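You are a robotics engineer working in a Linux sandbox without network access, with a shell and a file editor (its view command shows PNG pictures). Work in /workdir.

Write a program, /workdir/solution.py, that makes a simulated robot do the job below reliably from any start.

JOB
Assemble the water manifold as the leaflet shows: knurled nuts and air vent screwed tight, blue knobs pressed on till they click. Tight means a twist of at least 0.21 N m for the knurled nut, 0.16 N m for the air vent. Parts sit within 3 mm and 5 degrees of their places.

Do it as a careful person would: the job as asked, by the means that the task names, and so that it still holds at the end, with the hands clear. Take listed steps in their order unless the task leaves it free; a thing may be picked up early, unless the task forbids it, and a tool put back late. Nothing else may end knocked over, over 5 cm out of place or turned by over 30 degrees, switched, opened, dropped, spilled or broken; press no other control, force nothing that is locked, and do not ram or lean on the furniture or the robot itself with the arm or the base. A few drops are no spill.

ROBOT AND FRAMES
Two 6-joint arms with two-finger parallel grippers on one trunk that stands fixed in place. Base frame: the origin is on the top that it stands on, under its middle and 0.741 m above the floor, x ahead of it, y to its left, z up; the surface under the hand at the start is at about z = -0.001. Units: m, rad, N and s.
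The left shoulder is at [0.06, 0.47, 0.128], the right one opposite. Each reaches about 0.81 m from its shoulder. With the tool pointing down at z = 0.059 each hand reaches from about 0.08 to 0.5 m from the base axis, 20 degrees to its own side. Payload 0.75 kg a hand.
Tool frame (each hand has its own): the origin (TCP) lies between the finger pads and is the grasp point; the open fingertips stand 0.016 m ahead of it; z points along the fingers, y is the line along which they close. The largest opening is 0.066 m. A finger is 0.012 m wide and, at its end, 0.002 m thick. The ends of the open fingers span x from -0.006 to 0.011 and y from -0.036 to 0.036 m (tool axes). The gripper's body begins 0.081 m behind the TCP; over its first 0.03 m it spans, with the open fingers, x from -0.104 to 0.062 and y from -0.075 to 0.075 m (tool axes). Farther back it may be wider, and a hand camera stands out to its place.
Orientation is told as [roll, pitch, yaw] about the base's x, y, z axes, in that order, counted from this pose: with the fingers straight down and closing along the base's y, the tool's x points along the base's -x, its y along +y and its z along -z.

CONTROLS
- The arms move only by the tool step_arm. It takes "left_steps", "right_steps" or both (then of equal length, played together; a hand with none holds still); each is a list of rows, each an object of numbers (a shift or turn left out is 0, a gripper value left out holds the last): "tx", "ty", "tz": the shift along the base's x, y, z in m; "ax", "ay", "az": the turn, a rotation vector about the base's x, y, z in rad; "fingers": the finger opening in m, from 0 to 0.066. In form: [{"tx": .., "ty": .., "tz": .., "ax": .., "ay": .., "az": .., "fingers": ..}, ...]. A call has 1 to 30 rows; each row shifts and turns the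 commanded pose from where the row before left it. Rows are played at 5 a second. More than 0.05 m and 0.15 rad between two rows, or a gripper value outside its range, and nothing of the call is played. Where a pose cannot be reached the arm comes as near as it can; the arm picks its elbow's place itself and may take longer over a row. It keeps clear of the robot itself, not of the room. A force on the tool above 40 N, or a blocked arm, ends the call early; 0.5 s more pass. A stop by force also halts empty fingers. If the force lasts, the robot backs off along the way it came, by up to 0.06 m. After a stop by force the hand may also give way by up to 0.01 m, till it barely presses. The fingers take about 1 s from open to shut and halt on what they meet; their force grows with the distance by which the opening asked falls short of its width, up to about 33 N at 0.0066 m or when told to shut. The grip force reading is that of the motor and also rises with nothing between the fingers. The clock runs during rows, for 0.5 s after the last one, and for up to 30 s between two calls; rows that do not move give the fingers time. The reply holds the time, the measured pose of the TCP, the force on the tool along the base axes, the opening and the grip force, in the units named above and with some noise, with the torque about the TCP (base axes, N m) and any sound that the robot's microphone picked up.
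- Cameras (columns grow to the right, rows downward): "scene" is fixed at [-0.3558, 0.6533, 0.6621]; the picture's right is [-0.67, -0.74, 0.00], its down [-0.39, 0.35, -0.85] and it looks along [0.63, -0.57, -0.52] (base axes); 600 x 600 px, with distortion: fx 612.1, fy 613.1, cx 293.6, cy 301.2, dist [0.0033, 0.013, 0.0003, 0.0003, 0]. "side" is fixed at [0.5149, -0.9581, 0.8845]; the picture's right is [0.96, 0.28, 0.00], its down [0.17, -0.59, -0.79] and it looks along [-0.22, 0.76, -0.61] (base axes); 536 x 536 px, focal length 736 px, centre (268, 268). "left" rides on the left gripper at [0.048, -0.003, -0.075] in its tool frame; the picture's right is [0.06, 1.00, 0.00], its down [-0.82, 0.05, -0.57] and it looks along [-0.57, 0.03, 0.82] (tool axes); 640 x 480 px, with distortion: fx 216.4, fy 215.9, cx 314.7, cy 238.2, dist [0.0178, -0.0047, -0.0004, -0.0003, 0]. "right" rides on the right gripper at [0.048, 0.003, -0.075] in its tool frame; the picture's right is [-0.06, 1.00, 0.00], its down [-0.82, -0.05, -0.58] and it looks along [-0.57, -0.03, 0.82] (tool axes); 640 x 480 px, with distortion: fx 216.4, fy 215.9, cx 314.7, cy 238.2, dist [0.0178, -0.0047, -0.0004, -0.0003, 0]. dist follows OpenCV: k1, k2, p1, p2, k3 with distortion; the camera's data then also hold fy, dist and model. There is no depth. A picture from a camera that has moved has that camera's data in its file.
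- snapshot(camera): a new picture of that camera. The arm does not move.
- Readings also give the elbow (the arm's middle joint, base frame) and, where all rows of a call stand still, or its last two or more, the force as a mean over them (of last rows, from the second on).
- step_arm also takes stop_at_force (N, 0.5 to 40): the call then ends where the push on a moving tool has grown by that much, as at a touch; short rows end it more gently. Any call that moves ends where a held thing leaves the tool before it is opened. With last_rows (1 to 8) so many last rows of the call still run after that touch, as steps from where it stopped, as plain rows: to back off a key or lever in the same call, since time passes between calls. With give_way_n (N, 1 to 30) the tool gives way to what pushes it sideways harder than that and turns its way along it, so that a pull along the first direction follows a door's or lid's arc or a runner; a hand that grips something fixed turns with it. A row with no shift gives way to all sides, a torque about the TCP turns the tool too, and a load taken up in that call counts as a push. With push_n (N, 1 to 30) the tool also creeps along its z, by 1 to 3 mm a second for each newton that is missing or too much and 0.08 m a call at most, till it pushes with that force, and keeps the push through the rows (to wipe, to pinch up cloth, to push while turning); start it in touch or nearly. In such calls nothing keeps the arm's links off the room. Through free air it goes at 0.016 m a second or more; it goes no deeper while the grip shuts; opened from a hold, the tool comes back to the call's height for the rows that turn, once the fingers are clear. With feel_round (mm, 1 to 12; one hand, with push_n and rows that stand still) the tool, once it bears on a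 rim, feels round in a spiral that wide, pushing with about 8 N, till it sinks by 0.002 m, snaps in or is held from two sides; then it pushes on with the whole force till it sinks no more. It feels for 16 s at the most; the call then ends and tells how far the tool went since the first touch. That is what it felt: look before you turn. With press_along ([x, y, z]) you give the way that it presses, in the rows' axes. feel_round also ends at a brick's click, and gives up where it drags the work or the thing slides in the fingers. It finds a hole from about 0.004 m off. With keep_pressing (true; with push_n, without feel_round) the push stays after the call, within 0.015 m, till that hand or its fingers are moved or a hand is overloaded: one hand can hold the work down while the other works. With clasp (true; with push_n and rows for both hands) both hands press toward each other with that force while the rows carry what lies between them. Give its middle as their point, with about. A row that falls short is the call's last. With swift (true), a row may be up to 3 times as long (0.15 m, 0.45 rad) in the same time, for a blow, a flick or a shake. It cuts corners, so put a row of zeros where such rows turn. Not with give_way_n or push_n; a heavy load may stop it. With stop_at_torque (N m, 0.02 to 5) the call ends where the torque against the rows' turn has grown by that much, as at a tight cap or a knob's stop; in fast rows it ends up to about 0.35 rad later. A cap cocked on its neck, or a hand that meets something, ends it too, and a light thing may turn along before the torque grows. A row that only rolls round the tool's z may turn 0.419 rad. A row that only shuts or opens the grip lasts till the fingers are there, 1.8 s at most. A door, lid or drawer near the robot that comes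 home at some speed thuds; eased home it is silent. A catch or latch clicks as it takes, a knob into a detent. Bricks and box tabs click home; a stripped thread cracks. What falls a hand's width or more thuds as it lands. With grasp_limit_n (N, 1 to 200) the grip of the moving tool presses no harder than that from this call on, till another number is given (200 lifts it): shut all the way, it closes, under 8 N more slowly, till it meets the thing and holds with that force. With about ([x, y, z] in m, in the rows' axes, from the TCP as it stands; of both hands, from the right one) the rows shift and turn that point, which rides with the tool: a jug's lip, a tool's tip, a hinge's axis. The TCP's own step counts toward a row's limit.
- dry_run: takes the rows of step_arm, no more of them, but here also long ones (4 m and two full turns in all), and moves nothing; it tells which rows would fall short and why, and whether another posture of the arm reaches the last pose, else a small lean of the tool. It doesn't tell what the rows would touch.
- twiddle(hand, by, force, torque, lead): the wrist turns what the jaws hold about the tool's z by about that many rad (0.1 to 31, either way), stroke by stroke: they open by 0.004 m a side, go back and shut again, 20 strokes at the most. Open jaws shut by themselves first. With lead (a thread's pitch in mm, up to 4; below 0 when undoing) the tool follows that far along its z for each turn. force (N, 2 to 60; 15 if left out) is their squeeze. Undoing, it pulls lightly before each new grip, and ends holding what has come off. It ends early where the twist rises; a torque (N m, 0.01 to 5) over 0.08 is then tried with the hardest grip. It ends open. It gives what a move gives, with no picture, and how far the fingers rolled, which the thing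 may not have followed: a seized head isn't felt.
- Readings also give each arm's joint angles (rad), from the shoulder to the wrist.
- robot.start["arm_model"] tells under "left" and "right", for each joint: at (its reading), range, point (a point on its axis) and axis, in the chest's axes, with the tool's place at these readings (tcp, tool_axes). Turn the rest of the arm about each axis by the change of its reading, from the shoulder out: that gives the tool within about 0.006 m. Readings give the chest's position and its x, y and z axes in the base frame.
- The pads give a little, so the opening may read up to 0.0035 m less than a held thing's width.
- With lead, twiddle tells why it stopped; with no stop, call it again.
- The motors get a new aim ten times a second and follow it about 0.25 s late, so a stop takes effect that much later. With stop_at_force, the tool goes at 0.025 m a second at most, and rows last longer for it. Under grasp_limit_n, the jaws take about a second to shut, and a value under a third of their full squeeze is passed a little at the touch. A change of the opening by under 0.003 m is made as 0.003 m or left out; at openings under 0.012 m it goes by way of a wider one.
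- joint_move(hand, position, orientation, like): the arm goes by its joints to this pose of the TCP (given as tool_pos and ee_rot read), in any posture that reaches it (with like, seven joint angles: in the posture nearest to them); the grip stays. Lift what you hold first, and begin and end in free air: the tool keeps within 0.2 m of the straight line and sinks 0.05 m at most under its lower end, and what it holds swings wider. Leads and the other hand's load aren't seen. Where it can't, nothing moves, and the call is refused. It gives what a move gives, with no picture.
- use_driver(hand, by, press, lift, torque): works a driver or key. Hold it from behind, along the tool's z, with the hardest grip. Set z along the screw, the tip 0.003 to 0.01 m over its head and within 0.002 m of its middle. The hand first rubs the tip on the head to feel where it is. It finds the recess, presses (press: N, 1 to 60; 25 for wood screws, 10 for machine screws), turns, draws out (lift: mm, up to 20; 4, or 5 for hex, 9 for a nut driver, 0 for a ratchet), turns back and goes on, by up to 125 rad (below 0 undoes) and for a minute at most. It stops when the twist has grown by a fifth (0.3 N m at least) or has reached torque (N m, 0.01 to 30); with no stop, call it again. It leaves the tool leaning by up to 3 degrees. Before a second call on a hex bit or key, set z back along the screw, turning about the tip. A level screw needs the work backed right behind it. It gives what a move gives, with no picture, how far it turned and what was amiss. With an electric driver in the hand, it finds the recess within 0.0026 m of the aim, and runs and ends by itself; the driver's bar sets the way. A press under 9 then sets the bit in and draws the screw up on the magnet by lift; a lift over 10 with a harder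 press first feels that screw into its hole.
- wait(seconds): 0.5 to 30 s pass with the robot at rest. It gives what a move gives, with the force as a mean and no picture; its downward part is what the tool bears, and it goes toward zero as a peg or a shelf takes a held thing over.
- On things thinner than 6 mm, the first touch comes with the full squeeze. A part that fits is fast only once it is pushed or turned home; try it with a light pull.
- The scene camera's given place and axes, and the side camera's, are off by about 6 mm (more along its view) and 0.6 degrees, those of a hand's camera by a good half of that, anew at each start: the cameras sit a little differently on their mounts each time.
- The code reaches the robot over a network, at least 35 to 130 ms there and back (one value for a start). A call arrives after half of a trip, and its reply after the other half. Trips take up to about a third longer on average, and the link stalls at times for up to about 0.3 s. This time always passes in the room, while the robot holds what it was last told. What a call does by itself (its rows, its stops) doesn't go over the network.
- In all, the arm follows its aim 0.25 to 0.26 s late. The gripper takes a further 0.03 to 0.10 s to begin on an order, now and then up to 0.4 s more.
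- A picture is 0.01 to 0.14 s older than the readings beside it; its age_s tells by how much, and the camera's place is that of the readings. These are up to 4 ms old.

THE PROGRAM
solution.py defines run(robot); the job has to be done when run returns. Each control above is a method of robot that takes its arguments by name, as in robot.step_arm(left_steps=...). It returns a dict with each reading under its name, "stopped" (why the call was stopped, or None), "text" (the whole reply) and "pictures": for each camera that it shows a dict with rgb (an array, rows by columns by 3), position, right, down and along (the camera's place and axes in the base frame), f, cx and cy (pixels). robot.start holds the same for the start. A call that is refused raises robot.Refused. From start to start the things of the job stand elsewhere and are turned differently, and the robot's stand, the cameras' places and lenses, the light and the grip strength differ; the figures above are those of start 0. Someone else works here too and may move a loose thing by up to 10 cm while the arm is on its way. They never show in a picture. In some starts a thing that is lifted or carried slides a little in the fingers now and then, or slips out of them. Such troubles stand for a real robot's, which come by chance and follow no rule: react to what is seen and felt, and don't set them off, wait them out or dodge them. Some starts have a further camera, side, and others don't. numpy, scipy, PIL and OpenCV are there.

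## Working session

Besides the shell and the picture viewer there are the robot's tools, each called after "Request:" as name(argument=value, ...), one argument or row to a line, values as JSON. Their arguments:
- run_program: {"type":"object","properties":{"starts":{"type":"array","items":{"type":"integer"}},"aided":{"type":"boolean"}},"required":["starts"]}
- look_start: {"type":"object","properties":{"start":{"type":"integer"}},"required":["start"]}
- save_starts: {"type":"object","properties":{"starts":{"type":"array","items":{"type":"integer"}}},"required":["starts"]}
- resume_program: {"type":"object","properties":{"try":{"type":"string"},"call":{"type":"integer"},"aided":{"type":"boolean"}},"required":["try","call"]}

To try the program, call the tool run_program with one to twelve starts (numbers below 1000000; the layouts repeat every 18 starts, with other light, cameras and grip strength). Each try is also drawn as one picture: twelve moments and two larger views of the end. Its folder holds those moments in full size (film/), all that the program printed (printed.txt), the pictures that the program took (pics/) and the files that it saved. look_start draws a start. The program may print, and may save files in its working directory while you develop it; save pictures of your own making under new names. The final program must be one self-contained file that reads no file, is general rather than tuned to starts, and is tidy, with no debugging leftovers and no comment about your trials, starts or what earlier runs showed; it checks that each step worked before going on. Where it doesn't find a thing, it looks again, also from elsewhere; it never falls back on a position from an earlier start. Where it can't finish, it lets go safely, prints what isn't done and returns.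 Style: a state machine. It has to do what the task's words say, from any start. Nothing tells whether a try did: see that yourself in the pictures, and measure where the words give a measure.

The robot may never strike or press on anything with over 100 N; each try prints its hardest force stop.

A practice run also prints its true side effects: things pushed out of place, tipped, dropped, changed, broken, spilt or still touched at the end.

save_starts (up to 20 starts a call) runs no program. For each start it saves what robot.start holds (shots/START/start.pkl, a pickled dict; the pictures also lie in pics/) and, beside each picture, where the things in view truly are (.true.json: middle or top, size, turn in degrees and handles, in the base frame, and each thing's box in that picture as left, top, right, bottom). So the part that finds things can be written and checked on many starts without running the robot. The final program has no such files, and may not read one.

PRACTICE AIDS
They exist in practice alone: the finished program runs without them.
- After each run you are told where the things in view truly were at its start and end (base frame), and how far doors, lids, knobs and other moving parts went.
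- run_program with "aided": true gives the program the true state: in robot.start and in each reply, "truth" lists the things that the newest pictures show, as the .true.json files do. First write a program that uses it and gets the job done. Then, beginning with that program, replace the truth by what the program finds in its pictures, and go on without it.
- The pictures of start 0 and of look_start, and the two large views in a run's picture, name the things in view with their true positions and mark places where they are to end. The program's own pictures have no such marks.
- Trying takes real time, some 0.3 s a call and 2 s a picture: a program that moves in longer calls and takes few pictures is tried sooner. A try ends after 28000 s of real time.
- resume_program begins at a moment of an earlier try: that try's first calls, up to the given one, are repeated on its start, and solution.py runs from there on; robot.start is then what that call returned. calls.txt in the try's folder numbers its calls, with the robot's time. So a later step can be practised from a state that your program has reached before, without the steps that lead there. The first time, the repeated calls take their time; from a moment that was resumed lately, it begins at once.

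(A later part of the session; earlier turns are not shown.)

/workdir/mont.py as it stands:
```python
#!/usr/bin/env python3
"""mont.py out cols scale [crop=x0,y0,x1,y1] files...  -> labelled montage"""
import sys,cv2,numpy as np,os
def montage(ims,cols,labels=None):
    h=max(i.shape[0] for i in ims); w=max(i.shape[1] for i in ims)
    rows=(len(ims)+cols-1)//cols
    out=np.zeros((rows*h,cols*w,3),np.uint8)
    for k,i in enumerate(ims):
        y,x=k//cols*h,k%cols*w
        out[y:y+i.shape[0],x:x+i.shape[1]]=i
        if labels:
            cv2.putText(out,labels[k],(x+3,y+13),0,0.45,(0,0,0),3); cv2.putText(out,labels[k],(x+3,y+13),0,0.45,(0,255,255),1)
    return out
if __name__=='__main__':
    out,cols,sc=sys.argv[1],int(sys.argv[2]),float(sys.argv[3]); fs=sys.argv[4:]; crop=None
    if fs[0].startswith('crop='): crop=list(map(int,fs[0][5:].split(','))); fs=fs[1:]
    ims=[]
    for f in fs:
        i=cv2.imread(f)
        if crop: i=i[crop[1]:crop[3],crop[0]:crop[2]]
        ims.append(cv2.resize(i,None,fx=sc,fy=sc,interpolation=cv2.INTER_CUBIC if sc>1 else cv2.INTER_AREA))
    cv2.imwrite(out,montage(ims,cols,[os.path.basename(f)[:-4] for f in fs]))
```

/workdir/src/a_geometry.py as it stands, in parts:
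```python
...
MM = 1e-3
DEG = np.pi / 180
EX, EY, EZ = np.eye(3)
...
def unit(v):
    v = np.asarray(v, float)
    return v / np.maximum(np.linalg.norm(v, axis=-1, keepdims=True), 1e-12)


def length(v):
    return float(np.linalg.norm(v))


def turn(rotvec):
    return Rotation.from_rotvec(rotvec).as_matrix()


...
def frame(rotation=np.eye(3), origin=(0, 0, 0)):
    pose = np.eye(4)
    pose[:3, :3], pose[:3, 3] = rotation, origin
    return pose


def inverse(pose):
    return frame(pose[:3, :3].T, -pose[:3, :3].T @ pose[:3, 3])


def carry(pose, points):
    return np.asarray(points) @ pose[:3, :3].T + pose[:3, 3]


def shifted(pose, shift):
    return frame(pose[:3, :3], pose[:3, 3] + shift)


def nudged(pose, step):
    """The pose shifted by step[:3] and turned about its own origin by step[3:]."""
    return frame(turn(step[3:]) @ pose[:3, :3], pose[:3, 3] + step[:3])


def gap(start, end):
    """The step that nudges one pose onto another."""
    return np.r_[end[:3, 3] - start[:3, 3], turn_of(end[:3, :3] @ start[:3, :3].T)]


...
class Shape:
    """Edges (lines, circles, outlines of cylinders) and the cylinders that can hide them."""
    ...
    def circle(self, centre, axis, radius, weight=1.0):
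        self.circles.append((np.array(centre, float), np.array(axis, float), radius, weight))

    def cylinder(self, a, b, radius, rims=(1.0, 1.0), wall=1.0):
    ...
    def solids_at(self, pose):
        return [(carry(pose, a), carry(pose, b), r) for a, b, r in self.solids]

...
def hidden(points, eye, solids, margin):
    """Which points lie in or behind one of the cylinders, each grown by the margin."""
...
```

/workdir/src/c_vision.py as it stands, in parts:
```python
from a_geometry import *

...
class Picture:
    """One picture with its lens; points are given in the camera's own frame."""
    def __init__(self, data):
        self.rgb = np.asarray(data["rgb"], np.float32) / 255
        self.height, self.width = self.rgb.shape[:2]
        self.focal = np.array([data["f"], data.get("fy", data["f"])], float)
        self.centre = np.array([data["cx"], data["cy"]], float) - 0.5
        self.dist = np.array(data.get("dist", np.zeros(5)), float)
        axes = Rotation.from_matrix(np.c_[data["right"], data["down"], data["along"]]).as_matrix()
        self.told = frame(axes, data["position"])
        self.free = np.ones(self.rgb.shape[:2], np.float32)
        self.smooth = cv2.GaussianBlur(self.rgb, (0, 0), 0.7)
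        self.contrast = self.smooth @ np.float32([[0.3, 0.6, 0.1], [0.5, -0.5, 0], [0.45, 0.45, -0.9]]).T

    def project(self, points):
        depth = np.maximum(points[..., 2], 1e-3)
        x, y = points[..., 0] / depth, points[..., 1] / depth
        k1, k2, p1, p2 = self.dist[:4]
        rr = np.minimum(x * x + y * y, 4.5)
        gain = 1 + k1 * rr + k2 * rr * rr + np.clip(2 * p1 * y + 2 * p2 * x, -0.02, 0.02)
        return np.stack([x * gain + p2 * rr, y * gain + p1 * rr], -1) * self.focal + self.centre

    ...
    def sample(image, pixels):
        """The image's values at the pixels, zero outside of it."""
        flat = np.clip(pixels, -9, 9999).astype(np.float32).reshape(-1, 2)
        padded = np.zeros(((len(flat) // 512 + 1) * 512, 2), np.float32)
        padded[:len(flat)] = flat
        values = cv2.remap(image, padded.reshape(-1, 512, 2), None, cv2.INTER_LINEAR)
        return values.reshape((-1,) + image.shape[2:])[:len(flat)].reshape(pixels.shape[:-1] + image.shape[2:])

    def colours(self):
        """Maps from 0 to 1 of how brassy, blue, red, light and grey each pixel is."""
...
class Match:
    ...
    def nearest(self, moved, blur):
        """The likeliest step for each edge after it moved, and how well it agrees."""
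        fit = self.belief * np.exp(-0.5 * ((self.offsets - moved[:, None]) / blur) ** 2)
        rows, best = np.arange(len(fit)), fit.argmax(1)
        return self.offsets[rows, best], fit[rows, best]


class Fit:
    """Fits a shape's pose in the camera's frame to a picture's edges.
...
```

```bash
cd /workdir; cat > src/b_things.py <<'E'
from a_geometry import *


# ---------------------------------------------------------------- what the things look like
# Board frame: origin in the middle of the board's top, x away from the robot, y to its left.

BOARD_HALF = np.array([150, 290]) * MM
TABLE_Z = -8 * MM
BAR_X, BAR_Z, PORT_Z = -70 * MM, 30 * MM, 64 * MM
VALVE_PORTS = [np.array([BAR_X, y * MM, PORT_Z]) for y in (100, 40, -20, -80)]
VENT_PORT = np.array([BAR_X, -136 * MM, PORT_Z])
HOLDERS = np.array([(-99, 196, 0), (-41, 196, 0), (-99, 254, 0), (-41, 254, 0), (80, -240, 0)]) * MM


def mm(*values):
    return np.array(values, float) * MM


def bench_shape():
    """The board with the bare manifold bar."""
    shape = Shape()
    corners = [mm(-150, -290, 0), mm(150, -290, 0), mm(150, 290, 0), mm(-150, 290, 0)]
    for a, b in zip(corners, corners[1:] + corners[:1]):
        for k in range(4):
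            shape.line(a + (b - a) * k / 4 - mm(0, 0, 1.4), a + (b - a) * (k + 1) / 4 - mm(0, 0, 1.4))
    shape.cylinder(mm(-70, -152.2, 30), mm(-70, 122, 30), 18.15 * MM, rims=(1, 0))
    shape.cylinder(mm(-70, 122, 30), mm(-70, 138, 30), 22 * MM, rims=(0, 0), wall=0)
    shape.cylinder(mm(-70, 138, 30), mm(-70, 152.8, 30), 12.8 * MM, rims=(0, 1))
    for port in VALVE_PORTS + [VENT_PORT]:
        shape.cylinder(port - mm(0, 0, 14), port, 11 * MM, rims=(0, 1), wall=0)
        shape.circle(port, EZ, 8.6 * MM)
    for port in VALVE_PORTS:
        y = port[1] / MM
        shape.cylinder(mm(-87, y, 26.8), mm(-109.6, y, 26.8), 9.7 * MM, rims=(0, 0.5), wall=0.5)
        label = [mm(-87.25, y - 13.2, 39.5), mm(-87.25, y + 13.2, 39.5),
                 mm(-82.3, y + 13.2, 44.8), mm(-82.3, y - 13.2, 44.8)]
        for a, b in zip(label, label[1:] + label[:1]):
            shape.line(a, b, facing=(-1, 0, 0.7))
    for y in (-108, 70):
        for side in (-1, 1):
            shape.line(mm(-116, y + side * 10.8, 3.6), mm(-85, y + side * 10.8, 3.6))
            shape.line(mm(-55, y + side * 10.8, 3.6), mm(-24, y + side * 10.8, 3.6))
            shape.line(mm(-70 + side * 49.8, y - 7, 3.6), mm(-70 + side * 49.8, y + 7, 3.6))
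            shape.circle(mm(-70, y + side * 5.15, 30), EY, 19.35 * MM)
    return shape


def finger_shape(opening):
    """The straight edges of both fingers in the tool's frame."""
    edges = [((7.65, 0.1, 16.15), (-0.4, 0.15, 16.35)), ((-2.15, 0.35, 14.4), (-25.6, 6.9, -49.8)),
             ((8.5, 3.8, 14.45), (15.35, 19.45, -20.15)), ((9.6, 6.75, -41.35), (6.85, 4.8, -25.75)),
             ((10.85, 7.0, -43.7), (19.15, 7.95, -52.5)), ((11.9, 8.35, -55.2), (-0.85, 8.15, -55.25))]
    shape = Shape()
    for side in (-1, 1):
        for ends in edges:
            shape.line(*[(mm(*end) + EY * opening / 2) * [1, side, 1] for end in ends])
    return shape


def finger_hulls(opening):
    """Corners of convex pieces that cover both fingers, in the tool's frame."""
    wedge = mm((8.7, 0, 16.3), (-1.4, 0, 16.4), (8.5, 2.5, 16), (-26, 7, -50), (-18, 7.5, -60), (15.5, 20, -21),
               (10, 7, -43), (-18, 30, -60))
    root = mm((10, 7, -43), (22, 7, -45), (27, 8, -53), (16, 9, -58), (-18, 8, -60), (-18, 9, -72),
              (17, 45, -30), (27, 45, -50), (-18, 45, -72))
    return [(hull + EY * opening / 2) * [1, side, 1] for hull in (wedge, root) for side in (-1, 1)]


class Kind:
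    """A kind of round part: stacked cylinders (bottom, top, radius, colour) along its own z."""

    def __init__(self, name, count, stack, marks, grip_height, grip_width):
        self.name, self.count = name, count
        self.grip_height, self.grip_width = grip_height * MM, grip_width * MM
        self.height = max(top for _, top, _, _ in stack) * MM
        self.radius = max(radius for _, _, radius, _ in stack) * MM
        self.colours = [colour for *_, colour in stack]
        self.shape = Shape()
        for bottom, top, radius, _ in stack:
            self.shape.cylinder(mm(0, 0, bottom), mm(0, 0, top), radius * MM)
        for height, radius in marks:
            self.shape.circle(mm(0, 0, height), EZ, radius * MM)


BENCH = bench_shape()
INSERT = Kind("valve insert", 4, [(0, 13, 6.8, "brass"), (13, 16, 10.8, "steel"), (16, 32, 6, "steel"),
                                  (32, 46, 3.9, "brass")], [], 19, 12)
NUT = Kind("knurled nut", 4, [(0, 16, 15.5, "brass")], [(16, 6.7)], 5, 31)
VENT = Kind("air vent", 1, [(0, 12, 7, "brass"), (12, 45, 14.7, "steel"), (45, 53, 5, "red")], [], 24, 30)
KNOB = Kind("valve knob", 4, [(0, 16, 18.3, "blue"), (16, 19, 15.5, "blue")], [(19, 9)], 5, 37)
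KINDS = [INSERT, NUT, VENT, KNOB]
E
sed -i 's/^from a_geometry import \*/from b_things import */; s/\], float) - 0.5$/], float) - 0.4/' src/c_vision.py
cat >> src/c_vision.py <<'E'


def bench_cues(colours, eye):
    """Points of the board's frame, each set with a map of how well a pixel suits it."""
    bar = [mm(-70 + x, y, 33) for y in range(-148, 150, 8) for x in (-8, 8)]
    bar += [port - mm(30, 0, 36) for port in VALVE_PORTS] * 4
    flat = mm(*[(x, y, 0) for x in np.linspace(-170, 170, 26) for y in np.linspace(-310, 310, 47)])
    flat = flat[~hidden(flat, eye, BENCH.solids, 2 * MM)]
    beyond = (abs(flat[:, :2]) - BOARD_HALF).max(1)
    telling = (beyond > -25 * MM) | hidden(flat, eye, BENCH.solids, 20 * MM)
    return [(np.array(bar), 6 * colours["brass"] - 4.8),
            (flat[(beyond < 0) & telling], colours["grey"] - colours["light"] - colours["brass"] - 0.6),
            (flat[beyond > 0], colours["light"] - colours["grey"] - 0.6)]


def search_bench(picture, guess, spread, pivot, random):
    """The board's rough pose in the camera's frame, by colours, from a guess with that covariance."""
    cues = bench_cues(picture.colours(), inverse(guess)[:3, 3])
    middle, scatter, information = np.zeros(6), spread, np.linalg.inv(spread)
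    for blur in (8, 6, 5, 4, 3, 2, 2):
        steps = random.multivariate_normal(middle, scatter, 400)
        score = -0.5 * (steps @ information * steps).sum(1)
        for points, suits in cues:
            moved = (carry(guess, points) - pivot) @ turn(steps[:, 3:]).transpose(0, 2, 1) + pivot + steps[:, None, :3]
            score += picture.sample(cv2.GaussianBlur(suits * picture.free, (0, 0), blur), picture.project(moved)).sum(1)
        best = steps[np.argsort(-score)[:40]]
        scatter, middle = (best - middle).T @ (best - middle) / len(best), best.mean(0)
    return nudged(frame(origin=pivot), middle) @ frame(origin=-pivot) @ guess


def spread_of(shift, tilt):
    """Covariance of a pose with these standard deviations (one value or three each)."""
    return np.diag(np.r_[np.broadcast_to(shift, 3), np.broadcast_to(tilt, 3)] ** 2)
E
cat > src/e_arm.py <<'E'
from c_vision import *


# ---------------------------------------------------------------- arms

TOOL_DOWN = np.diag([-1.0, 1.0, -1.0])
TIP = 16 * MM
WIDE_OPEN = 66 * MM
JOINTS = [0, 1, 3, 4, 5, 6]
ROW_KEYS = ("tx", "ty", "tz", "ax", "ay", "az")


class Trouble(Exception):
    """A step did not work out."""


class Linkage:
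    """Forward and inverse kinematics of one arm in the base frame."""

    def __init__(self, model, chest):
        self.at = np.array(model["at"])[JOINTS]
        self.limits = np.array(model["range"])[JOINTS]
        self.axes = unit(np.array(model["axis"])[JOINTS])
        self.points = np.array(model["point"])[JOINTS] + chest
        self.tool = frame(Rotation.from_matrix(np.array(model["tool_axes"]).T).as_matrix(), model["tcp"] + chest)

    def forward(self, q):
        """The tool's pose, its Jacobian and the places of the joints."""
        pose, axes, points = np.eye(4), [], []
        for rotation, axis, point in zip(turn(self.axes * (q - self.at)[:, None]), self.axes, self.points):
            axes.append(pose[:3, :3] @ axis)
            points.append(carry(pose, point))
            pose = pose @ frame(rotation, point - rotation @ point)
        pose = pose @ self.tool
        return pose, np.c_[np.cross(axes, pose[:3, 3] - points), axes].T, np.array(points)

    def pose(self, q):
        return self.forward(q)[0]

    def solve(self, goal, q):
        """Joint angles near q that put the tool at the goal, or None."""
        for _ in range(30):
            pose, jacobian, _ = self.forward(q)
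            error = gap(pose, goal)
            if length(error) < 2e-6:
                return q
            step = np.linalg.solve(jacobian.T @ jacobian + 1e-6 * np.eye(6), jacobian.T @ error)
            q = q + step * min(1, 0.5 / abs(step).max())
        return None


class Arm:
    """One arm. Its poses are true poses in the board's frame.

    The hand camera's pictures of the bar teach it the joints' zero errors, the camera's seat and the
    board's place, and its commands lead the joints by the play that their friction takes up.
    """

    PIVOT = np.array([0, 0, 0.1])

    def __init__(self, link, side, board):
        start = link.robot.start
        self.link, self.side = link, side
        self.linkage = Linkage(start["arm_model"][side], np.array(start["chest position"]))
        self.q, self.lead = self.linkage.at, np.zeros(6)
        self.read()
        self.first_mount = inverse(self.linkage.pose(self.q)) @ Picture(start["pictures"][side]).told
        self.first_board = board
        self.errors = np.zeros(18)
        self.doubt = np.diag(np.r_[[0.8 * DEG] * 3, [2 * DEG] * 3, [4 * MM] * 3, [0.3 * DEG] * 3,
                                   [8 * MM] * 3, [0.05 * DEG] * 2, 1 * DEG] ** 2)
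        self.random = np.random.default_rng(0)

    def read(self):
        reply = self.link.reply
        told = frame(Rotation.from_euler("xyz", reply[self.side + "_ee_rot"]).as_matrix() @ TOOL_DOWN,
                     reply[self.side + "_tool_pos"])
        q = np.array(reply[self.side + "_joint angles"])[JOINTS]
        pose, jacobian, _ = self.linkage.forward(q)
        weighted = jacobian.T * np.r_[[0.1 * MM] * 3, [0.5e-3] * 3] ** -2
        self.q = q + np.linalg.solve(weighted @ jacobian + np.eye(6) / 1e-3 ** 2, weighted @ gap(pose, told))
        self.opening = reply[self.side + "_width"]

    def frames(self, errors):
        """The tool in the base frame, the camera in the tool's frame and the board in the base frame."""
        return (self.linkage.pose(self.q + errors[:6]), self.first_mount @ nudged(np.eye(4), errors[6:12]),
                nudged(self.first_board, errors[12:]))

    @property
    def pose(self):
        return self.pose_at(self.q)

    @property
    def mount(self):
        return self.frames(self.errors)[1]

    @property
    def board(self):
        return nudged(self.first_board, self.errors[12:])

    def pose_at(self, q):
        return inverse(self.board) @ self.linkage.pose(q + self.errors[:6])

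    def joints_for(self, goal, near):
        q = self.linkage.solve(self.board @ goal, near + self.errors[:6])
        return None if q is None else q - self.errors[:6]

    # ---- seeing

    def board_in_camera(self, errors):
        tool, mount, board = self.frames(errors)
        return inverse(tool @ mount) @ board

    def tool_in_camera(self, errors):
        return inverse(self.frames(errors)[1])

    def expect(self, seen, noise):
        """What the camera should see, how that follows the errors, and its covariance."""
        guess, base = seen(self.errors), frame(origin=self.PIVOT)
        rates = np.array([gap(base, seen(self.errors + 1e-5 * e) @ inverse(guess) @ base) for e in np.eye(18)]).T * 1e5
        return guess, rates, rates @ self.doubt @ rates.T + noise

    def learn(self, fit, rates, spread):
        gain = self.doubt @ rates.T @ np.linalg.inv(spread)
        left = np.linalg.inv(np.linalg.inv(spread) + fit.evidence)
        self.errors = self.errors + gain @ fit.step
        self.doubt = self.doubt - gain @ (spread - left) @ gain.T

    def see_fingers(self, picture):
        """Finds the camera's seat from the fingers' outline."""
        guess, rates, spread = self.expect(self.tool_in_camera, spread_of(0.25 * MM, 0.1 * DEG))
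        starts = [guess] + [shifted(guess, sign * 4 * MM * e) for e in np.eye(3) for sign in (-1, 1)]
        fit = max((Fit(picture, finger_shape(self.opening), guess, np.linalg.inv(spread), self.PIVOT, start=start,
                       reaches=(16, 10, 6, 3, 2)) for start in starts), key=lambda f: f.count)
        if fit.score > 0.6:
            self.learn(fit, rates, spread)
        return fit.score > 0.6

    def see_bench(self, picture, others=(), touching=False):
        """Gives the picture its true pose; tells whether the board and the bar confirmed it."""
        cover = np.zeros(picture.free.shape, np.uint8)
        for hull in finger_hulls(self.opening):
            pixels = picture.project(carry(inverse(self.mount), hull))
            cv2.fillConvexPoly(cover, cv2.convexHull(np.round(pixels).astype(np.int32)), 1)
        picture.free = 1 - cv2.dilate(cover, np.ones((7, 7))).astype(np.float32)
        noise = spread_of(1.5 * MM, 0.5 * DEG) if touching else spread_of(0.5 * MM, 0.12 * DEG)
        guess, rates, spread = self.expect(self.board_in_camera, noise)
        if np.trace(spread[:3, :3]) > (5 * MM) ** 2:
            starts = [search_bench(picture, guess, 2 * spread, self.PIVOT, self.random) for _ in range(3)]
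        else:
            starts = [guess]
        fit = max((Fit(picture, BENCH, guess, np.linalg.inv(spread), self.PIVOT,
                       [(carry(start, a), carry(start, b), r) for a, b, r in others], start, reaches=(7, 4, 2))
                   for start in starts), key=lambda f: f.count)
        sure = fit.score > 0.55 and fit.count > 100
        if sure and not touching:
            self.learn(fit, rates, spread)
        picture.pose = fit.pose if fit.score > 0.45 else guess
        picture.tool = inverse(self.mount @ picture.pose)
        picture.fits = [fit]  # DEV
        log("  see", self.side, "score %.2f n %d" % (fit.score, fit.count), "step", fmt(fit.step))  # DEV
        return sure

    def look(self, others=(), touching=False):
        picture = self.link.picture(self.side)
        self.read()
        self.see_bench(picture, others, touching)
        return picture

    # ---- moving

    def play(self, q):
        """How far each joint's command has to lead before the joint follows."""
        points = self.linkage.forward(q)[2]
        stretch = length((points[4] - points[1])[:2])
        return np.array([2, 6 + 20 * stretch, 4.5, 2, 3.5, 2]) * 1e-3

    def follow(self, path, still=1, **options):
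        """Plays a list of joint angles."""
        before, previous, lead = self.q, self.q, self.lead
        aim, rows = self.linkage.pose(self.q + lead), []
        for q in path:
            way = np.sign(q - previous) * (abs(q - previous) > 0.4e-3)
            lead = np.where(way != 0, way * np.maximum(self.play(q), way * lead), lead)
            step = gap(aim, self.linkage.pose(q + lead))
            pieces = int(max(length(step[:3]) / 0.049, length(step[3:]) / 0.149)) + 1
            rows += [dict(zip(ROW_KEYS, (step / pieces).tolist()))] * pieces
            aim, previous = nudged(aim, step), np.where(way != 0, q, previous)
        rows += [{}] * still
        for first in range(0, len(rows), 30):
            reply = self.link.call("step_arm", **{self.side + "_steps": rows[first:first + 30]}, **options)
            if reply["stopped"] or "out of reach" in reply["text"]:
                self.read()
                self.lead = np.zeros(6)
                raise Trouble(f"the {self.side} arm did not get through ({reply['stopped'] or 'out of reach'})")
        self.read()
        bound = self.play(self.q) * np.where(abs(self.q - before) > 1.2e-3, 1, 2.5)
        self.lead = np.clip(path[-1] + lead - self.q, -bound, bound)

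    def line(self, q, goal, pace):
        """Joint angles along the straight way from q to the goal, easing in and out."""
        start = self.pose_at(q)
        step = gap(start, goal)
        count = int(1.5 * max(length(step[:3]) / pace, length(step[3:]) / 0.14)) + 1
        path = []
        for t in np.arange(1, count + 1) / count:
            q = self.joints_for(nudged(start, step * t * t * (3 - 2 * t)), q)
            if q is None:
                raise Trouble(f"the {self.side} arm cannot reach there")
            path.append(q)
        return path

    def glide(self, goal, pace=25 * MM):
        self.follow(self.line(self.q, goal, pace))

    def settle(self, goal, side=0.6 * MM, height=1.0 * MM, tries=8):
        """Corrects till the fingertips are that near the goal's."""
        for _ in range(tries):
            error = gap(self.pose @ frame(origin=TIP * EZ), goal @ frame(origin=TIP * EZ))
            log("    settle", fmt(error), (self.lead / MM).round())  # DEV
            if length(error[:2]) < side and abs(error[2]) < height and length(error[3:]) < 1 * DEG:
                return True
            self.glide(goal)
        return False

    def grip(self, opening, **options):
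        self.link.call("step_arm", **{self.side + "_steps": [{"fingers": float(opening)}]}, **options)
        self.read()


class Link:
    """The way to the robot; keeps its latest readings."""

    def __init__(self, robot):
        self.robot, self.reply = robot, robot.start

    def call(self, name, **arguments):
        try:
            self.reply = getattr(self.robot, name)(**arguments)
        except self.robot.Refused as refusal:
            raise Trouble(f"{name} was refused: {refusal}") from refusal
        return self.reply

    def picture(self, camera):
        return Picture(self.robot.snapshot(camera=camera)["pictures"][camera])
E
cat > build.py <<'E'
#!/usr/bin/env python3
"""build.py [final | main.py]: joins src/*.py into solution.py; lines marked '# DEV' are dropped from the final one."""
import sys,glob,re
arg=sys.argv[1] if len(sys.argv)>1 else ''
text=''
for f in sorted(glob.glob('/workdir/src/[a-z]_*.py')):
    s=re.sub(r'^from [a-z]_\w+ import \*\n','',open(f).read(),flags=re.M)
    text+=('\n\n' if text else '')+s.strip('\n')+'\n'
if arg=='final':
    text=''.join(l for l in text.splitlines(True) if not l.rstrip().endswith('# DEV'))
else:
    text+='\n\n'+open('/workdir/devhooks.py').read()
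    if arg: text+='\n\n'+open(arg).read()
    text+='\n\n_run=run\ndef run(robot):\n    global RB,LOGF\n    LOGF=open("dev.txt","w",buffering=1); RB=Logged(robot); _run(RB)\n'
    open('/workdir/sol_dev.py','w').write(text)
open('/workdir/solution.py','w').write(text); compile(text,'solution.py','exec'); print(len(text.splitlines()),'lines')
E
cat > devhooks.py <<'E'
import pickle as _pickle, time as _time, os as _os
np.set_printoptions(precision=4,suppress=True,linewidth=170)
LOGF=None; RB=None; QUIET=False
class Logged:
    def __init__(s,robot):
        s._r=robot; s.start=robot.start; s.Refused=robot.Refused; s._f=open('log.pkl','wb'); s._n=0; s.last=robot.start; s.truth=robot.start.get('truth')
        s._put('start',{},robot.start)
    def _put(s,name,kw,r):
        d={k:v for k,v in r.items() if k!='pictures'}
        d['pictures']={c:{k:v for k,v in p.items() if k!='rgb'} for c,p in r.get('pictures',{}).items()}
        _pickle.dump((s._n,name,kw,d),s._f); s._f.flush()
    def note(s,tag,data):
        _pickle.dump((s._n,'note',tag,data),s._f); s._f.flush()
    def __getattr__(s,name):
        def call(**kw):
            s._n+=1
            r=getattr(s._r,name)(**kw); s._put(name,kw,r); s.truth=r.get('truth')
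            if 'left_tool_pos' in r: s.last=r
            ex={k:v for k,v in r.items() if not k.startswith(('left_','right_','chest')) and 'joints allow' not in k and k not in('text','truth','pictures','time','taken') and v is not None}
            if ex: log('   >',name,str(ex)[:300])
            return r
        return call
def log(*a):
    if LOGF: print(RB._n,*a,file=LOGF)
    elif not QUIET: print(*a)
def note(tag,data):
    if RB: RB.note(tag,data)
def fmt(v):
    v=np.asarray(v); return '['+' '.join('%.1f'%x for x in v[:3]/MM)+(' | '+' '.join('%.1f'%x for x in v[3:]/DEG) if len(v)>3 else '')+']'
def sketch(pic,fits=None,sc=1,crop=None):
    crop=[0,0,pic.width,pic.height] if crop is None else [max(0,int(v)) for v in crop]
    im=(pic.rgb[crop[1]:crop[3],crop[0]:crop[2],::-1]*255).astype(np.uint8)
    if not im.size: return np.zeros((9,9,3),np.uint8)
    im=cv2.resize(im,None,fx=sc,fy=sc,interpolation=cv2.INTER_CUBIC)
    for f in (getattr(pic,'fits',[]) if fits is None else fits):
        m=getattr(f,'match',f)
        if not len(m.pixels): continue
        for p,w in zip(m.pixels,m.nearest(np.zeros(len(m.pixels)),0.8)[1]):
            x,y=np.round((p-crop[:2]+.5)*sc-.5).astype(int); cv2.circle(im,(x,y),int(sc>2),(0,255,0) if w>.3 else (0,0,255),-1)
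    return im
def keep(pic,tag,crop=(215,95,415,295),sc=2):
    if LOGF:
        _os.makedirs('dbg',exist_ok=True); cv2.imwrite('dbg/%04d_%s.jpg'%(RB._n,tag.replace(' ','_')),sketch(pic,None,sc,crop),[1,92])
def true_parts(truth=None):
    b=[t for t in RB.start['truth'] if t['name']=='water manifold board'][0]
    B=frame(turn(EZ*(b['yaw']+90)*DEG),b['centre'])
    return B,[(t['name'],carry(inverse(B),t['centre']),t.get('tilt'),t.get('yaw')) for t in (truth or RB.truth)]
E
cat > exp/m1.py <<'E'
def down(yaw=0,pitch=0): return turn(EZ*yaw*DEG)@turn(EY*pitch*DEG)@TOOL_DOWN
def setup(robot,sides=('left',)):
    link=Link(robot); B,parts=true_parts(robot.start['truth']); arms={h:Arm(link,h,B) for h in('left','right')}
    for h,sg in (('left',1),('right',-1)): arms[h].glide(frame(down(),[-.03,sg*.3,.2]),.045)
    for h in sides:
        a=arms[h]; sg=1 if h=='left' else -1
        a.see_fingers(link.picture(h))
        for y,z,yaw,p in ((.1,.2,0,15),(.03,.15,-sg*60,0),(.05,.12,sg*10,10)):
            a.glide(frame(down(yaw,p),[-.04,sg*y,z]),.045); a.look()
        if len(sides)>1: a.glide(frame(down(),[-.03,sg*.3,.2]),.045)
    return link,arms,parts
def status(a,tag,name,near,kind=None):
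    pic=a.look(touching=True); r=a.link.reply; h=a.side
    c=[p for p in true_parts()[1] if p[0]==name]; c=min(c,key=lambda p:length(p[1]-near)) if c else None
    log(tag,'tcp',fmt(pic.tool[:3,3]),'w %.1f'%(a.opening/MM),'F',r[h+'_contact_force'],r[h+'_wrist_torque'],r[h+'_gripper_force'],'part',c and (fmt(c[1]),c[2:])); keep(pic,tag); return pic
def pick(a,kind,c,dx=0,**kw):
    g=frame(down(),[c[0]+dx,c[1],kind.grip_height+TIP])
    a.glide(shifted(g,.1*EZ),.045); a.grip(kind.grip_width+.018); a.glide(shifted(g,.05*EZ)); pic=a.look()
    P=frame(origin=[c[0],c[1],0]); R=np.kron(np.eye(2),pic.pose[:3,:3]); inf=R@np.linalg.inv(spread_of(mm(3,3,.2),.2*DEG))@R.T
    f=Fit(pic,kind.shape,pic.pose@P,inf,carry(pic.pose,c),spacing=2); pic.fits.append(f); keep(pic,'above'); P=inverse(pic.pose)@f.pose; log('fit',fmt(P[:3,3]-c),f.score)
    g[:2,3]=P[:2,3]+[dx,0]; a.glide(g,.015); a.settle(g); a.grip(0,**kw); status(a,'grip',kind.name,c); held=inverse(g)@P
    a.glide(shifted(g,.12*EZ)); status(a,'lift',kind.name,a.pose[:3,3]); return held
def align(a,kind,held,target):
    for k in range(3):
        goal=frame(origin=target)@inverse(held)
        if k==0: a.glide(frame(goal[:3,:3],[*goal[:2,3],a.pose[2,3]]),.04)
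        a.glide(goal,.015); a.settle(goal); pic=a.look(kind.shape.solids_at(a.pose@held)); M=inverse(a.mount)
        R=np.kron(np.eye(2),M[:3,:3]); inf=R@np.linalg.inv(spread_of(mm(1,.5,.7),2*DEG))@R.T
        f=Fit(pic,kind.shape,M@held,inf,carry(M@held,kind.grip_height*EZ),spacing=2); pic.fits.append(f); keep(pic,'held')
        log('held',fmt(gap(held,a.mount@f.pose)),'%.2f'%f.score,'off',fmt(gap(frame(origin=target),inverse(pic.pose)@f.pose))); held=a.mount@f.pose
    return held
def run(robot):
    link,arms,parts=setup(robot); a=arms['left']; port=VALVE_PORTS[0]
    def push(n,rows=8,**kw): link.call('step_arm',left_steps=[{}]*rows,push_n=n,**kw); a.read()
    def leave(kind): a.grip(kind.grip_width+.012); status(a,'open',kind.name,port); a.glide(shifted(a.pose,.06*EZ)); status(a,'left',kind.name,port)
    near=lambda kind:min([p[1] for p in parts if p[0]==kind.name and not p[2]],key=lambda c:length(c-[.05,.15,0]))
    held=pick(a,INSERT,near(INSERT),.002); held=align(a,INSERT,held,port+.004*EZ)
    for d in (-2,-7,-13):
        g=frame(origin=port+d*MM*EZ)@inverse(held); a.glide(g,.004); a.settle(g,tries=2); status(a,'in%d'%d,INSERT.name,port)
    push(8); status(a,'push8',INSERT.name,port); leave(INSERT)
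    held=pick(a,NUT,near(NUT)); held=align(a,NUT,held,port+.037*EZ)
    for d in (18,8,1,-3):
        g=frame(origin=port+d*MM*EZ)@inverse(held); a.glide(g,.004); a.settle(g,tries=2); status(a,'in%d'%d,NUT.name,port)
    push(4); status(a,'push4',NUT.name,port)
    for k in range(5):
        r=link.call('twiddle',hand='left',by=10,lead=1.5,torque=0.3); a.read(); status(a,'twid',NUT.name,port)
        if r['stopped']: break
    leave(NUT)
    held=pick(a,KNOB,near(KNOB)); held=align(a,KNOB,held,port+.037*EZ)
    for d in (31,27,23):
        g=frame(origin=port+d*MM*EZ)@inverse(held); a.glide(g,.004); a.settle(g,tries=2); status(a,'in%d'%d,KNOB.name,port)
    for n in (6,14,22): push(n); status(a,'push%d'%n,KNOB.name,port)
    leave(KNOB)
E
python3 build.py exp/m1.py
```

```text
754 lines
```

Request:
run_program(
  starts=[0],
  aided=true,
)

```text
start 0: the program crashed; ended at 53 s after 48 calls; force stops 1, the hardest at 49 N; side effects: mf valve3 is still touched; picture: runs/007_start0/film.png
truly, at the start (base frame, m): valve insert middle [0.127, 0.173, 0.03], turned 109.0 degrees; valve insert middle [0.133, 0.231, 0.03], turned 121.0 degrees; valve insert middle [0.221, 0.234, 0.03], turned 24.0 degrees; valve insert middle [0.36, 0.173, 0.03], turned -142.0 degrees; knurled nut middle [0.322, 0.239, 0.015], turned -83.0 degrees; valve knob middle [0.177, -0.259, 0.017], turned -93.0 degrees; knurled nut middle [0.377, 0.039, 0.015], turned -35.0 degrees; valve knob middle [0.252, -0.263, 0.017], turned -93.0 degrees; knurled nut middle [0.41, 0.2, 0.015], turned 103.0 degrees; valve knob middle [0.294, 0.051, 0.017], turned 16.0 degrees; knurled nut middle [0.385, -0.047, 0.015], turned 39.0 degrees; valve knob middle [0.322, -0.029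, 0.017], turned 38.0 degrees; air vent middle [0.089, -0.209, 0.018], turned -160.0 degrees; water manifold board middle [0.265, -0.019, 0.007], turned -93.0 degrees; manifold bar middle [0.195, -0.016, 0.039], turned -93.0 degrees; water manifold leaflet middle [0.576, 0.218, 0.132], turned -94.0 degrees
truly, at the end (base frame, m): valve insert middle [0.127, 0.173, 0.03], turned 109.0 degrees; valve insert middle [0.133, 0.231, 0.03], turned 121.0 degrees; valve insert middle [0.221, 0.234, 0.03], turned 24.0 degrees; valve insert middle [0.208, 0.083, 0.094], turned -143.0 degrees; knurled nut middle [0.322, 0.239, 0.015], turned -83.0 degrees; valve knob middle [0.177, -0.259, 0.017], turned -93.0 degrees; knurled nut middle [0.377, 0.039, 0.015], turned -35.0 degrees; valve knob middle [0.252, -0.263, 0.017], turned -93.0 degrees; knurled nut middle [0.41, 0.2, 0.015], turned 103.0 degrees; valve knob middle [0.294, 0.051, 0.017], turned 16.0 degrees; knurled nut middle [0.385, -0.047, 0.015], turned 39.0 degrees; valve knob middle [0.322, -0.029, 0.017], turned 38.0 degrees; air vent middle [0.089, -0.209, 0.018], turned -160.0 degrees; manifold bar middle [0.195, -0.016, 0.039], turned -93.0 degrees; water manifold board middle [0.265, -0.019, 0.007], turned -93.0 degrees; folded teal t-shirt middle [0.49, -0.49, 0.034], turned 88.0 degrees
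Traceback (most recent call last):
  File "solution.py", line 754, in run
    LOGF=open("dev.txt","w",buffering=1); RB=Logged(robot); _run(RB)
                                                            ~~~~^^^^
  File "solution.py", line 734, in run
    g=frame(origin=port+d*MM*EZ)@inverse(held); a.glide(g,.004); a.settle(g,tries=2); status(a,'in%d'%d,INSERT.name,port)
                                                                 ~~~~~~~~^^^^^^^^^^^
  File "solution.py", line 622, in settle
    self.glide(goal)
    ~~~~~~~~~~^^^^^^
  File "solution.py", line 613, in glide
    self.follow(self.line(self.q, goal, pace))
    ~~~~~~~~~~~^^^^^^^^^^^^^^^^^^^^^^^^^^^^^^^
  File "solution.py", line 594, in follow
    raise Trouble(f"the {self.side} arm did not get through ({reply['stopped'] or 'out of reach'})")
<run_path>.Trouble: the left arm did not get through (stopped in row 2 (left hand): the force on the tool passed its limit at 49 N (the readings are from after the stop); the commanded pose is now the measured one)
```

```bash
cd /workdir; d=$(ls -d runs/007*); head -32 $d/dev.txt; echo ...; tail -n +33 $d/dev.txt | grep -v -E 'settle|see '; python3 mont.py v/a.png 8 0.6 $d/dbg/*
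```

```text
5   see left score 0.75 n 548 step [-1.0 -1.5 2.3 | -0.4 -0.9 1.5]
7   see left score 0.79 n 458 step [1.2 -0.7 0.8 | 0.3 0.0 0.1]
9   see left score 0.71 n 636 step [-0.1 0.6 -0.2 | -0.0 0.0 -0.1]
13   see left score 0.82 n 69 step [-0.9 2.2 0.9 | -0.1 -0.0 -0.2]
13 fit [-0.9 0.0 -23.0] 0.6498798443729589
14     settle [-0.4 -1.1 2.4 | -0.1 -0.2 -0.1] [ 5.  9.  3. -2. -1.  2.]
15     settle [1.4 -0.3 2.3 | -0.3 -0.3 -0.2] [  2. -19.  -6.  -1.   2.  -2.]
16     settle [0.6 0.2 2.2 | -0.2 -0.1 -0.2] [ -4. -25.  -4.   4.  -3.  -5.]
17     settle [0.7 0.8 1.5 | 0.1 -0.2 -0.1] [ -2. -14.   4.  -0.  -1.  -2.]
18     settle [0.1 -0.5 -1.1 | 0.3 0.0 0.3] [ 0. -9.  0. -5.  6.  2.]
19     settle [-0.5 -1.8 -1.2 | -0.1 0.2 0.1] [ 4. 20. -8.  0.  4.  2.]
20     settle [0.2 -1.0 -1.1 | -0.1 0.2 -0.1] [  2.  24. -11.   5.   3.  -2.]
21     settle [0.3 -0.0 -1.2 | -0.0 -0.2 -0.1] [-2. 14. -4.  2. -3. -2.]
24   see left score 0.84 n 50 step [-0.8 2.4 0.3 | -0.3 0.0 -0.0]
24 grip tcp [83.6 197.4 33.5] w 11.5 F [1.1, 0.7, 4.2] [0.06, 0.14, 0.06] 33.2 part ('[84.8 197.7 23.0]', (0, -142.0))
26   see left score 0.94 n 96 step [-1.2 1.0 0.6 | -0.1 -0.2 -0.2]
26 lift tcp [87.1 194.0 150.7] w 11.5 F [-1.1, 0.1, -5.5] [-0.11, -0.06, -0.01] 33.2 part ('[87.9 194.9 139.0]', (1, -142.0))
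28     settle [-0.2 -0.4 -4.4 | 0.2 0.5 -0.0] [-2. 14.  4.  2. -4. -2.]
29     settle [0.2 -0.4 1.0 | -0.1 -0.3 -0.0] [-0. 12.  3. -2. -4.  1.]
30     settle [0.3 -0.3 0.9 | -0.1 -0.3 0.3] [  4. -16.  -5.  -5.  -4.   2.]
31   see left score 0.69 n 447 step [0.7 0.4 0.4 | -0.1 0.0 -0.1]
31 held [1.4 -0.1 0.1 | 0.2 1.2 -0.0] 0.43 off [-2.4 -0.4 -0.9 | -0.1 1.6 -0.4]
32     settle [-0.9 -0.4 2.4 | -0.1 -0.2 -0.2] [  2. -21.   3.  -2.  -1.   2.]
33     settle [1.1 -1.2 1.5 | -0.5 -0.2 -0.0] [  1. -14.  -4.  -2.  -3.   1.]
34     settle [0.7 -0.6 0.4 | -0.2 -0.0 0.0] [ -4. -14.  -5.  -1.  -4.  -4.]
35     settle [0.4 -0.0 -0.2 | -0.0 0.1 0.0] [ -5. -13.  -6.   4.  -4.  -5.]
36   see left score 0.66 n 418 step [0.5 0.3 0.2 | -0.0 0.1 -0.1]
36 held [1.9 -0.3 0.3 | 0.1 -0.9 -0.0] 0.42 off [-2.6 -0.7 -0.2 | -0.1 -1.0 -0.1]
37     settle [1.7 -0.1 -2.5 | 0.2 0.2 0.1] [-2. 22. -4.  2.  3. -2.]
38     settle [-0.1 0.3 0.1 | -0.0 0.0 0.1] [-2. 14. -3.  2. -4. -0.]
39   see left score 0.66 n 413 step [0.4 0.4 0.3 | 0.0 0.0 -0.0]
39 held [2.3 0.2 -0.2 | -0.2 2.7 0.0] 0.34 off [-2.6 -0.4 0.2 | 0.3 2.7 -0.2]
...
42 in-2 tcp [-64.4 100.3 97.5] w 11.5 F [4.2, -9.4, -1.1] [-0.14, 0.05, -0.01] 32.8 part ('[-63.4 100.8 88.0]', (3, -142.0))
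46 in-7 tcp [-63.9 98.9 96.8] w 11.2 F [0.7, 0.0, 12.7] [-0.21, -0.08, 0.0] 32.9 part ('[-62.3 98.9 87.0]', (3, -142.0))
48    > step_arm {'stopped': 'stopped in row 2 (left hand): the force on the tool passed its limit at 49 N (the readings are from after the stop); the commanded pose is now the measured one', 'stops so far': '1, the hardest at 49 N', 'stopped in row 2 (left hand)': 'the force on the tool passed its limit at 49 N (th
```

```bash
cd /workdir && ls && wc -l src/*.py devhooks.py build.py exp/m1.py
```

```text
__pycache__
ana.py
build.py
devhooks.py
devlib.py
exp
layouts.py
mont.py
pics
runs
shots
sol_dev.py
solution.py
src
start0
v
  141 src/a_geometry.py
   91 src/b_things.py
  170 src/c_vision.py
  245 src/e_arm.py
   47 devhooks.py
   16 build.py
   53 exp/m1.py
  763 total
```

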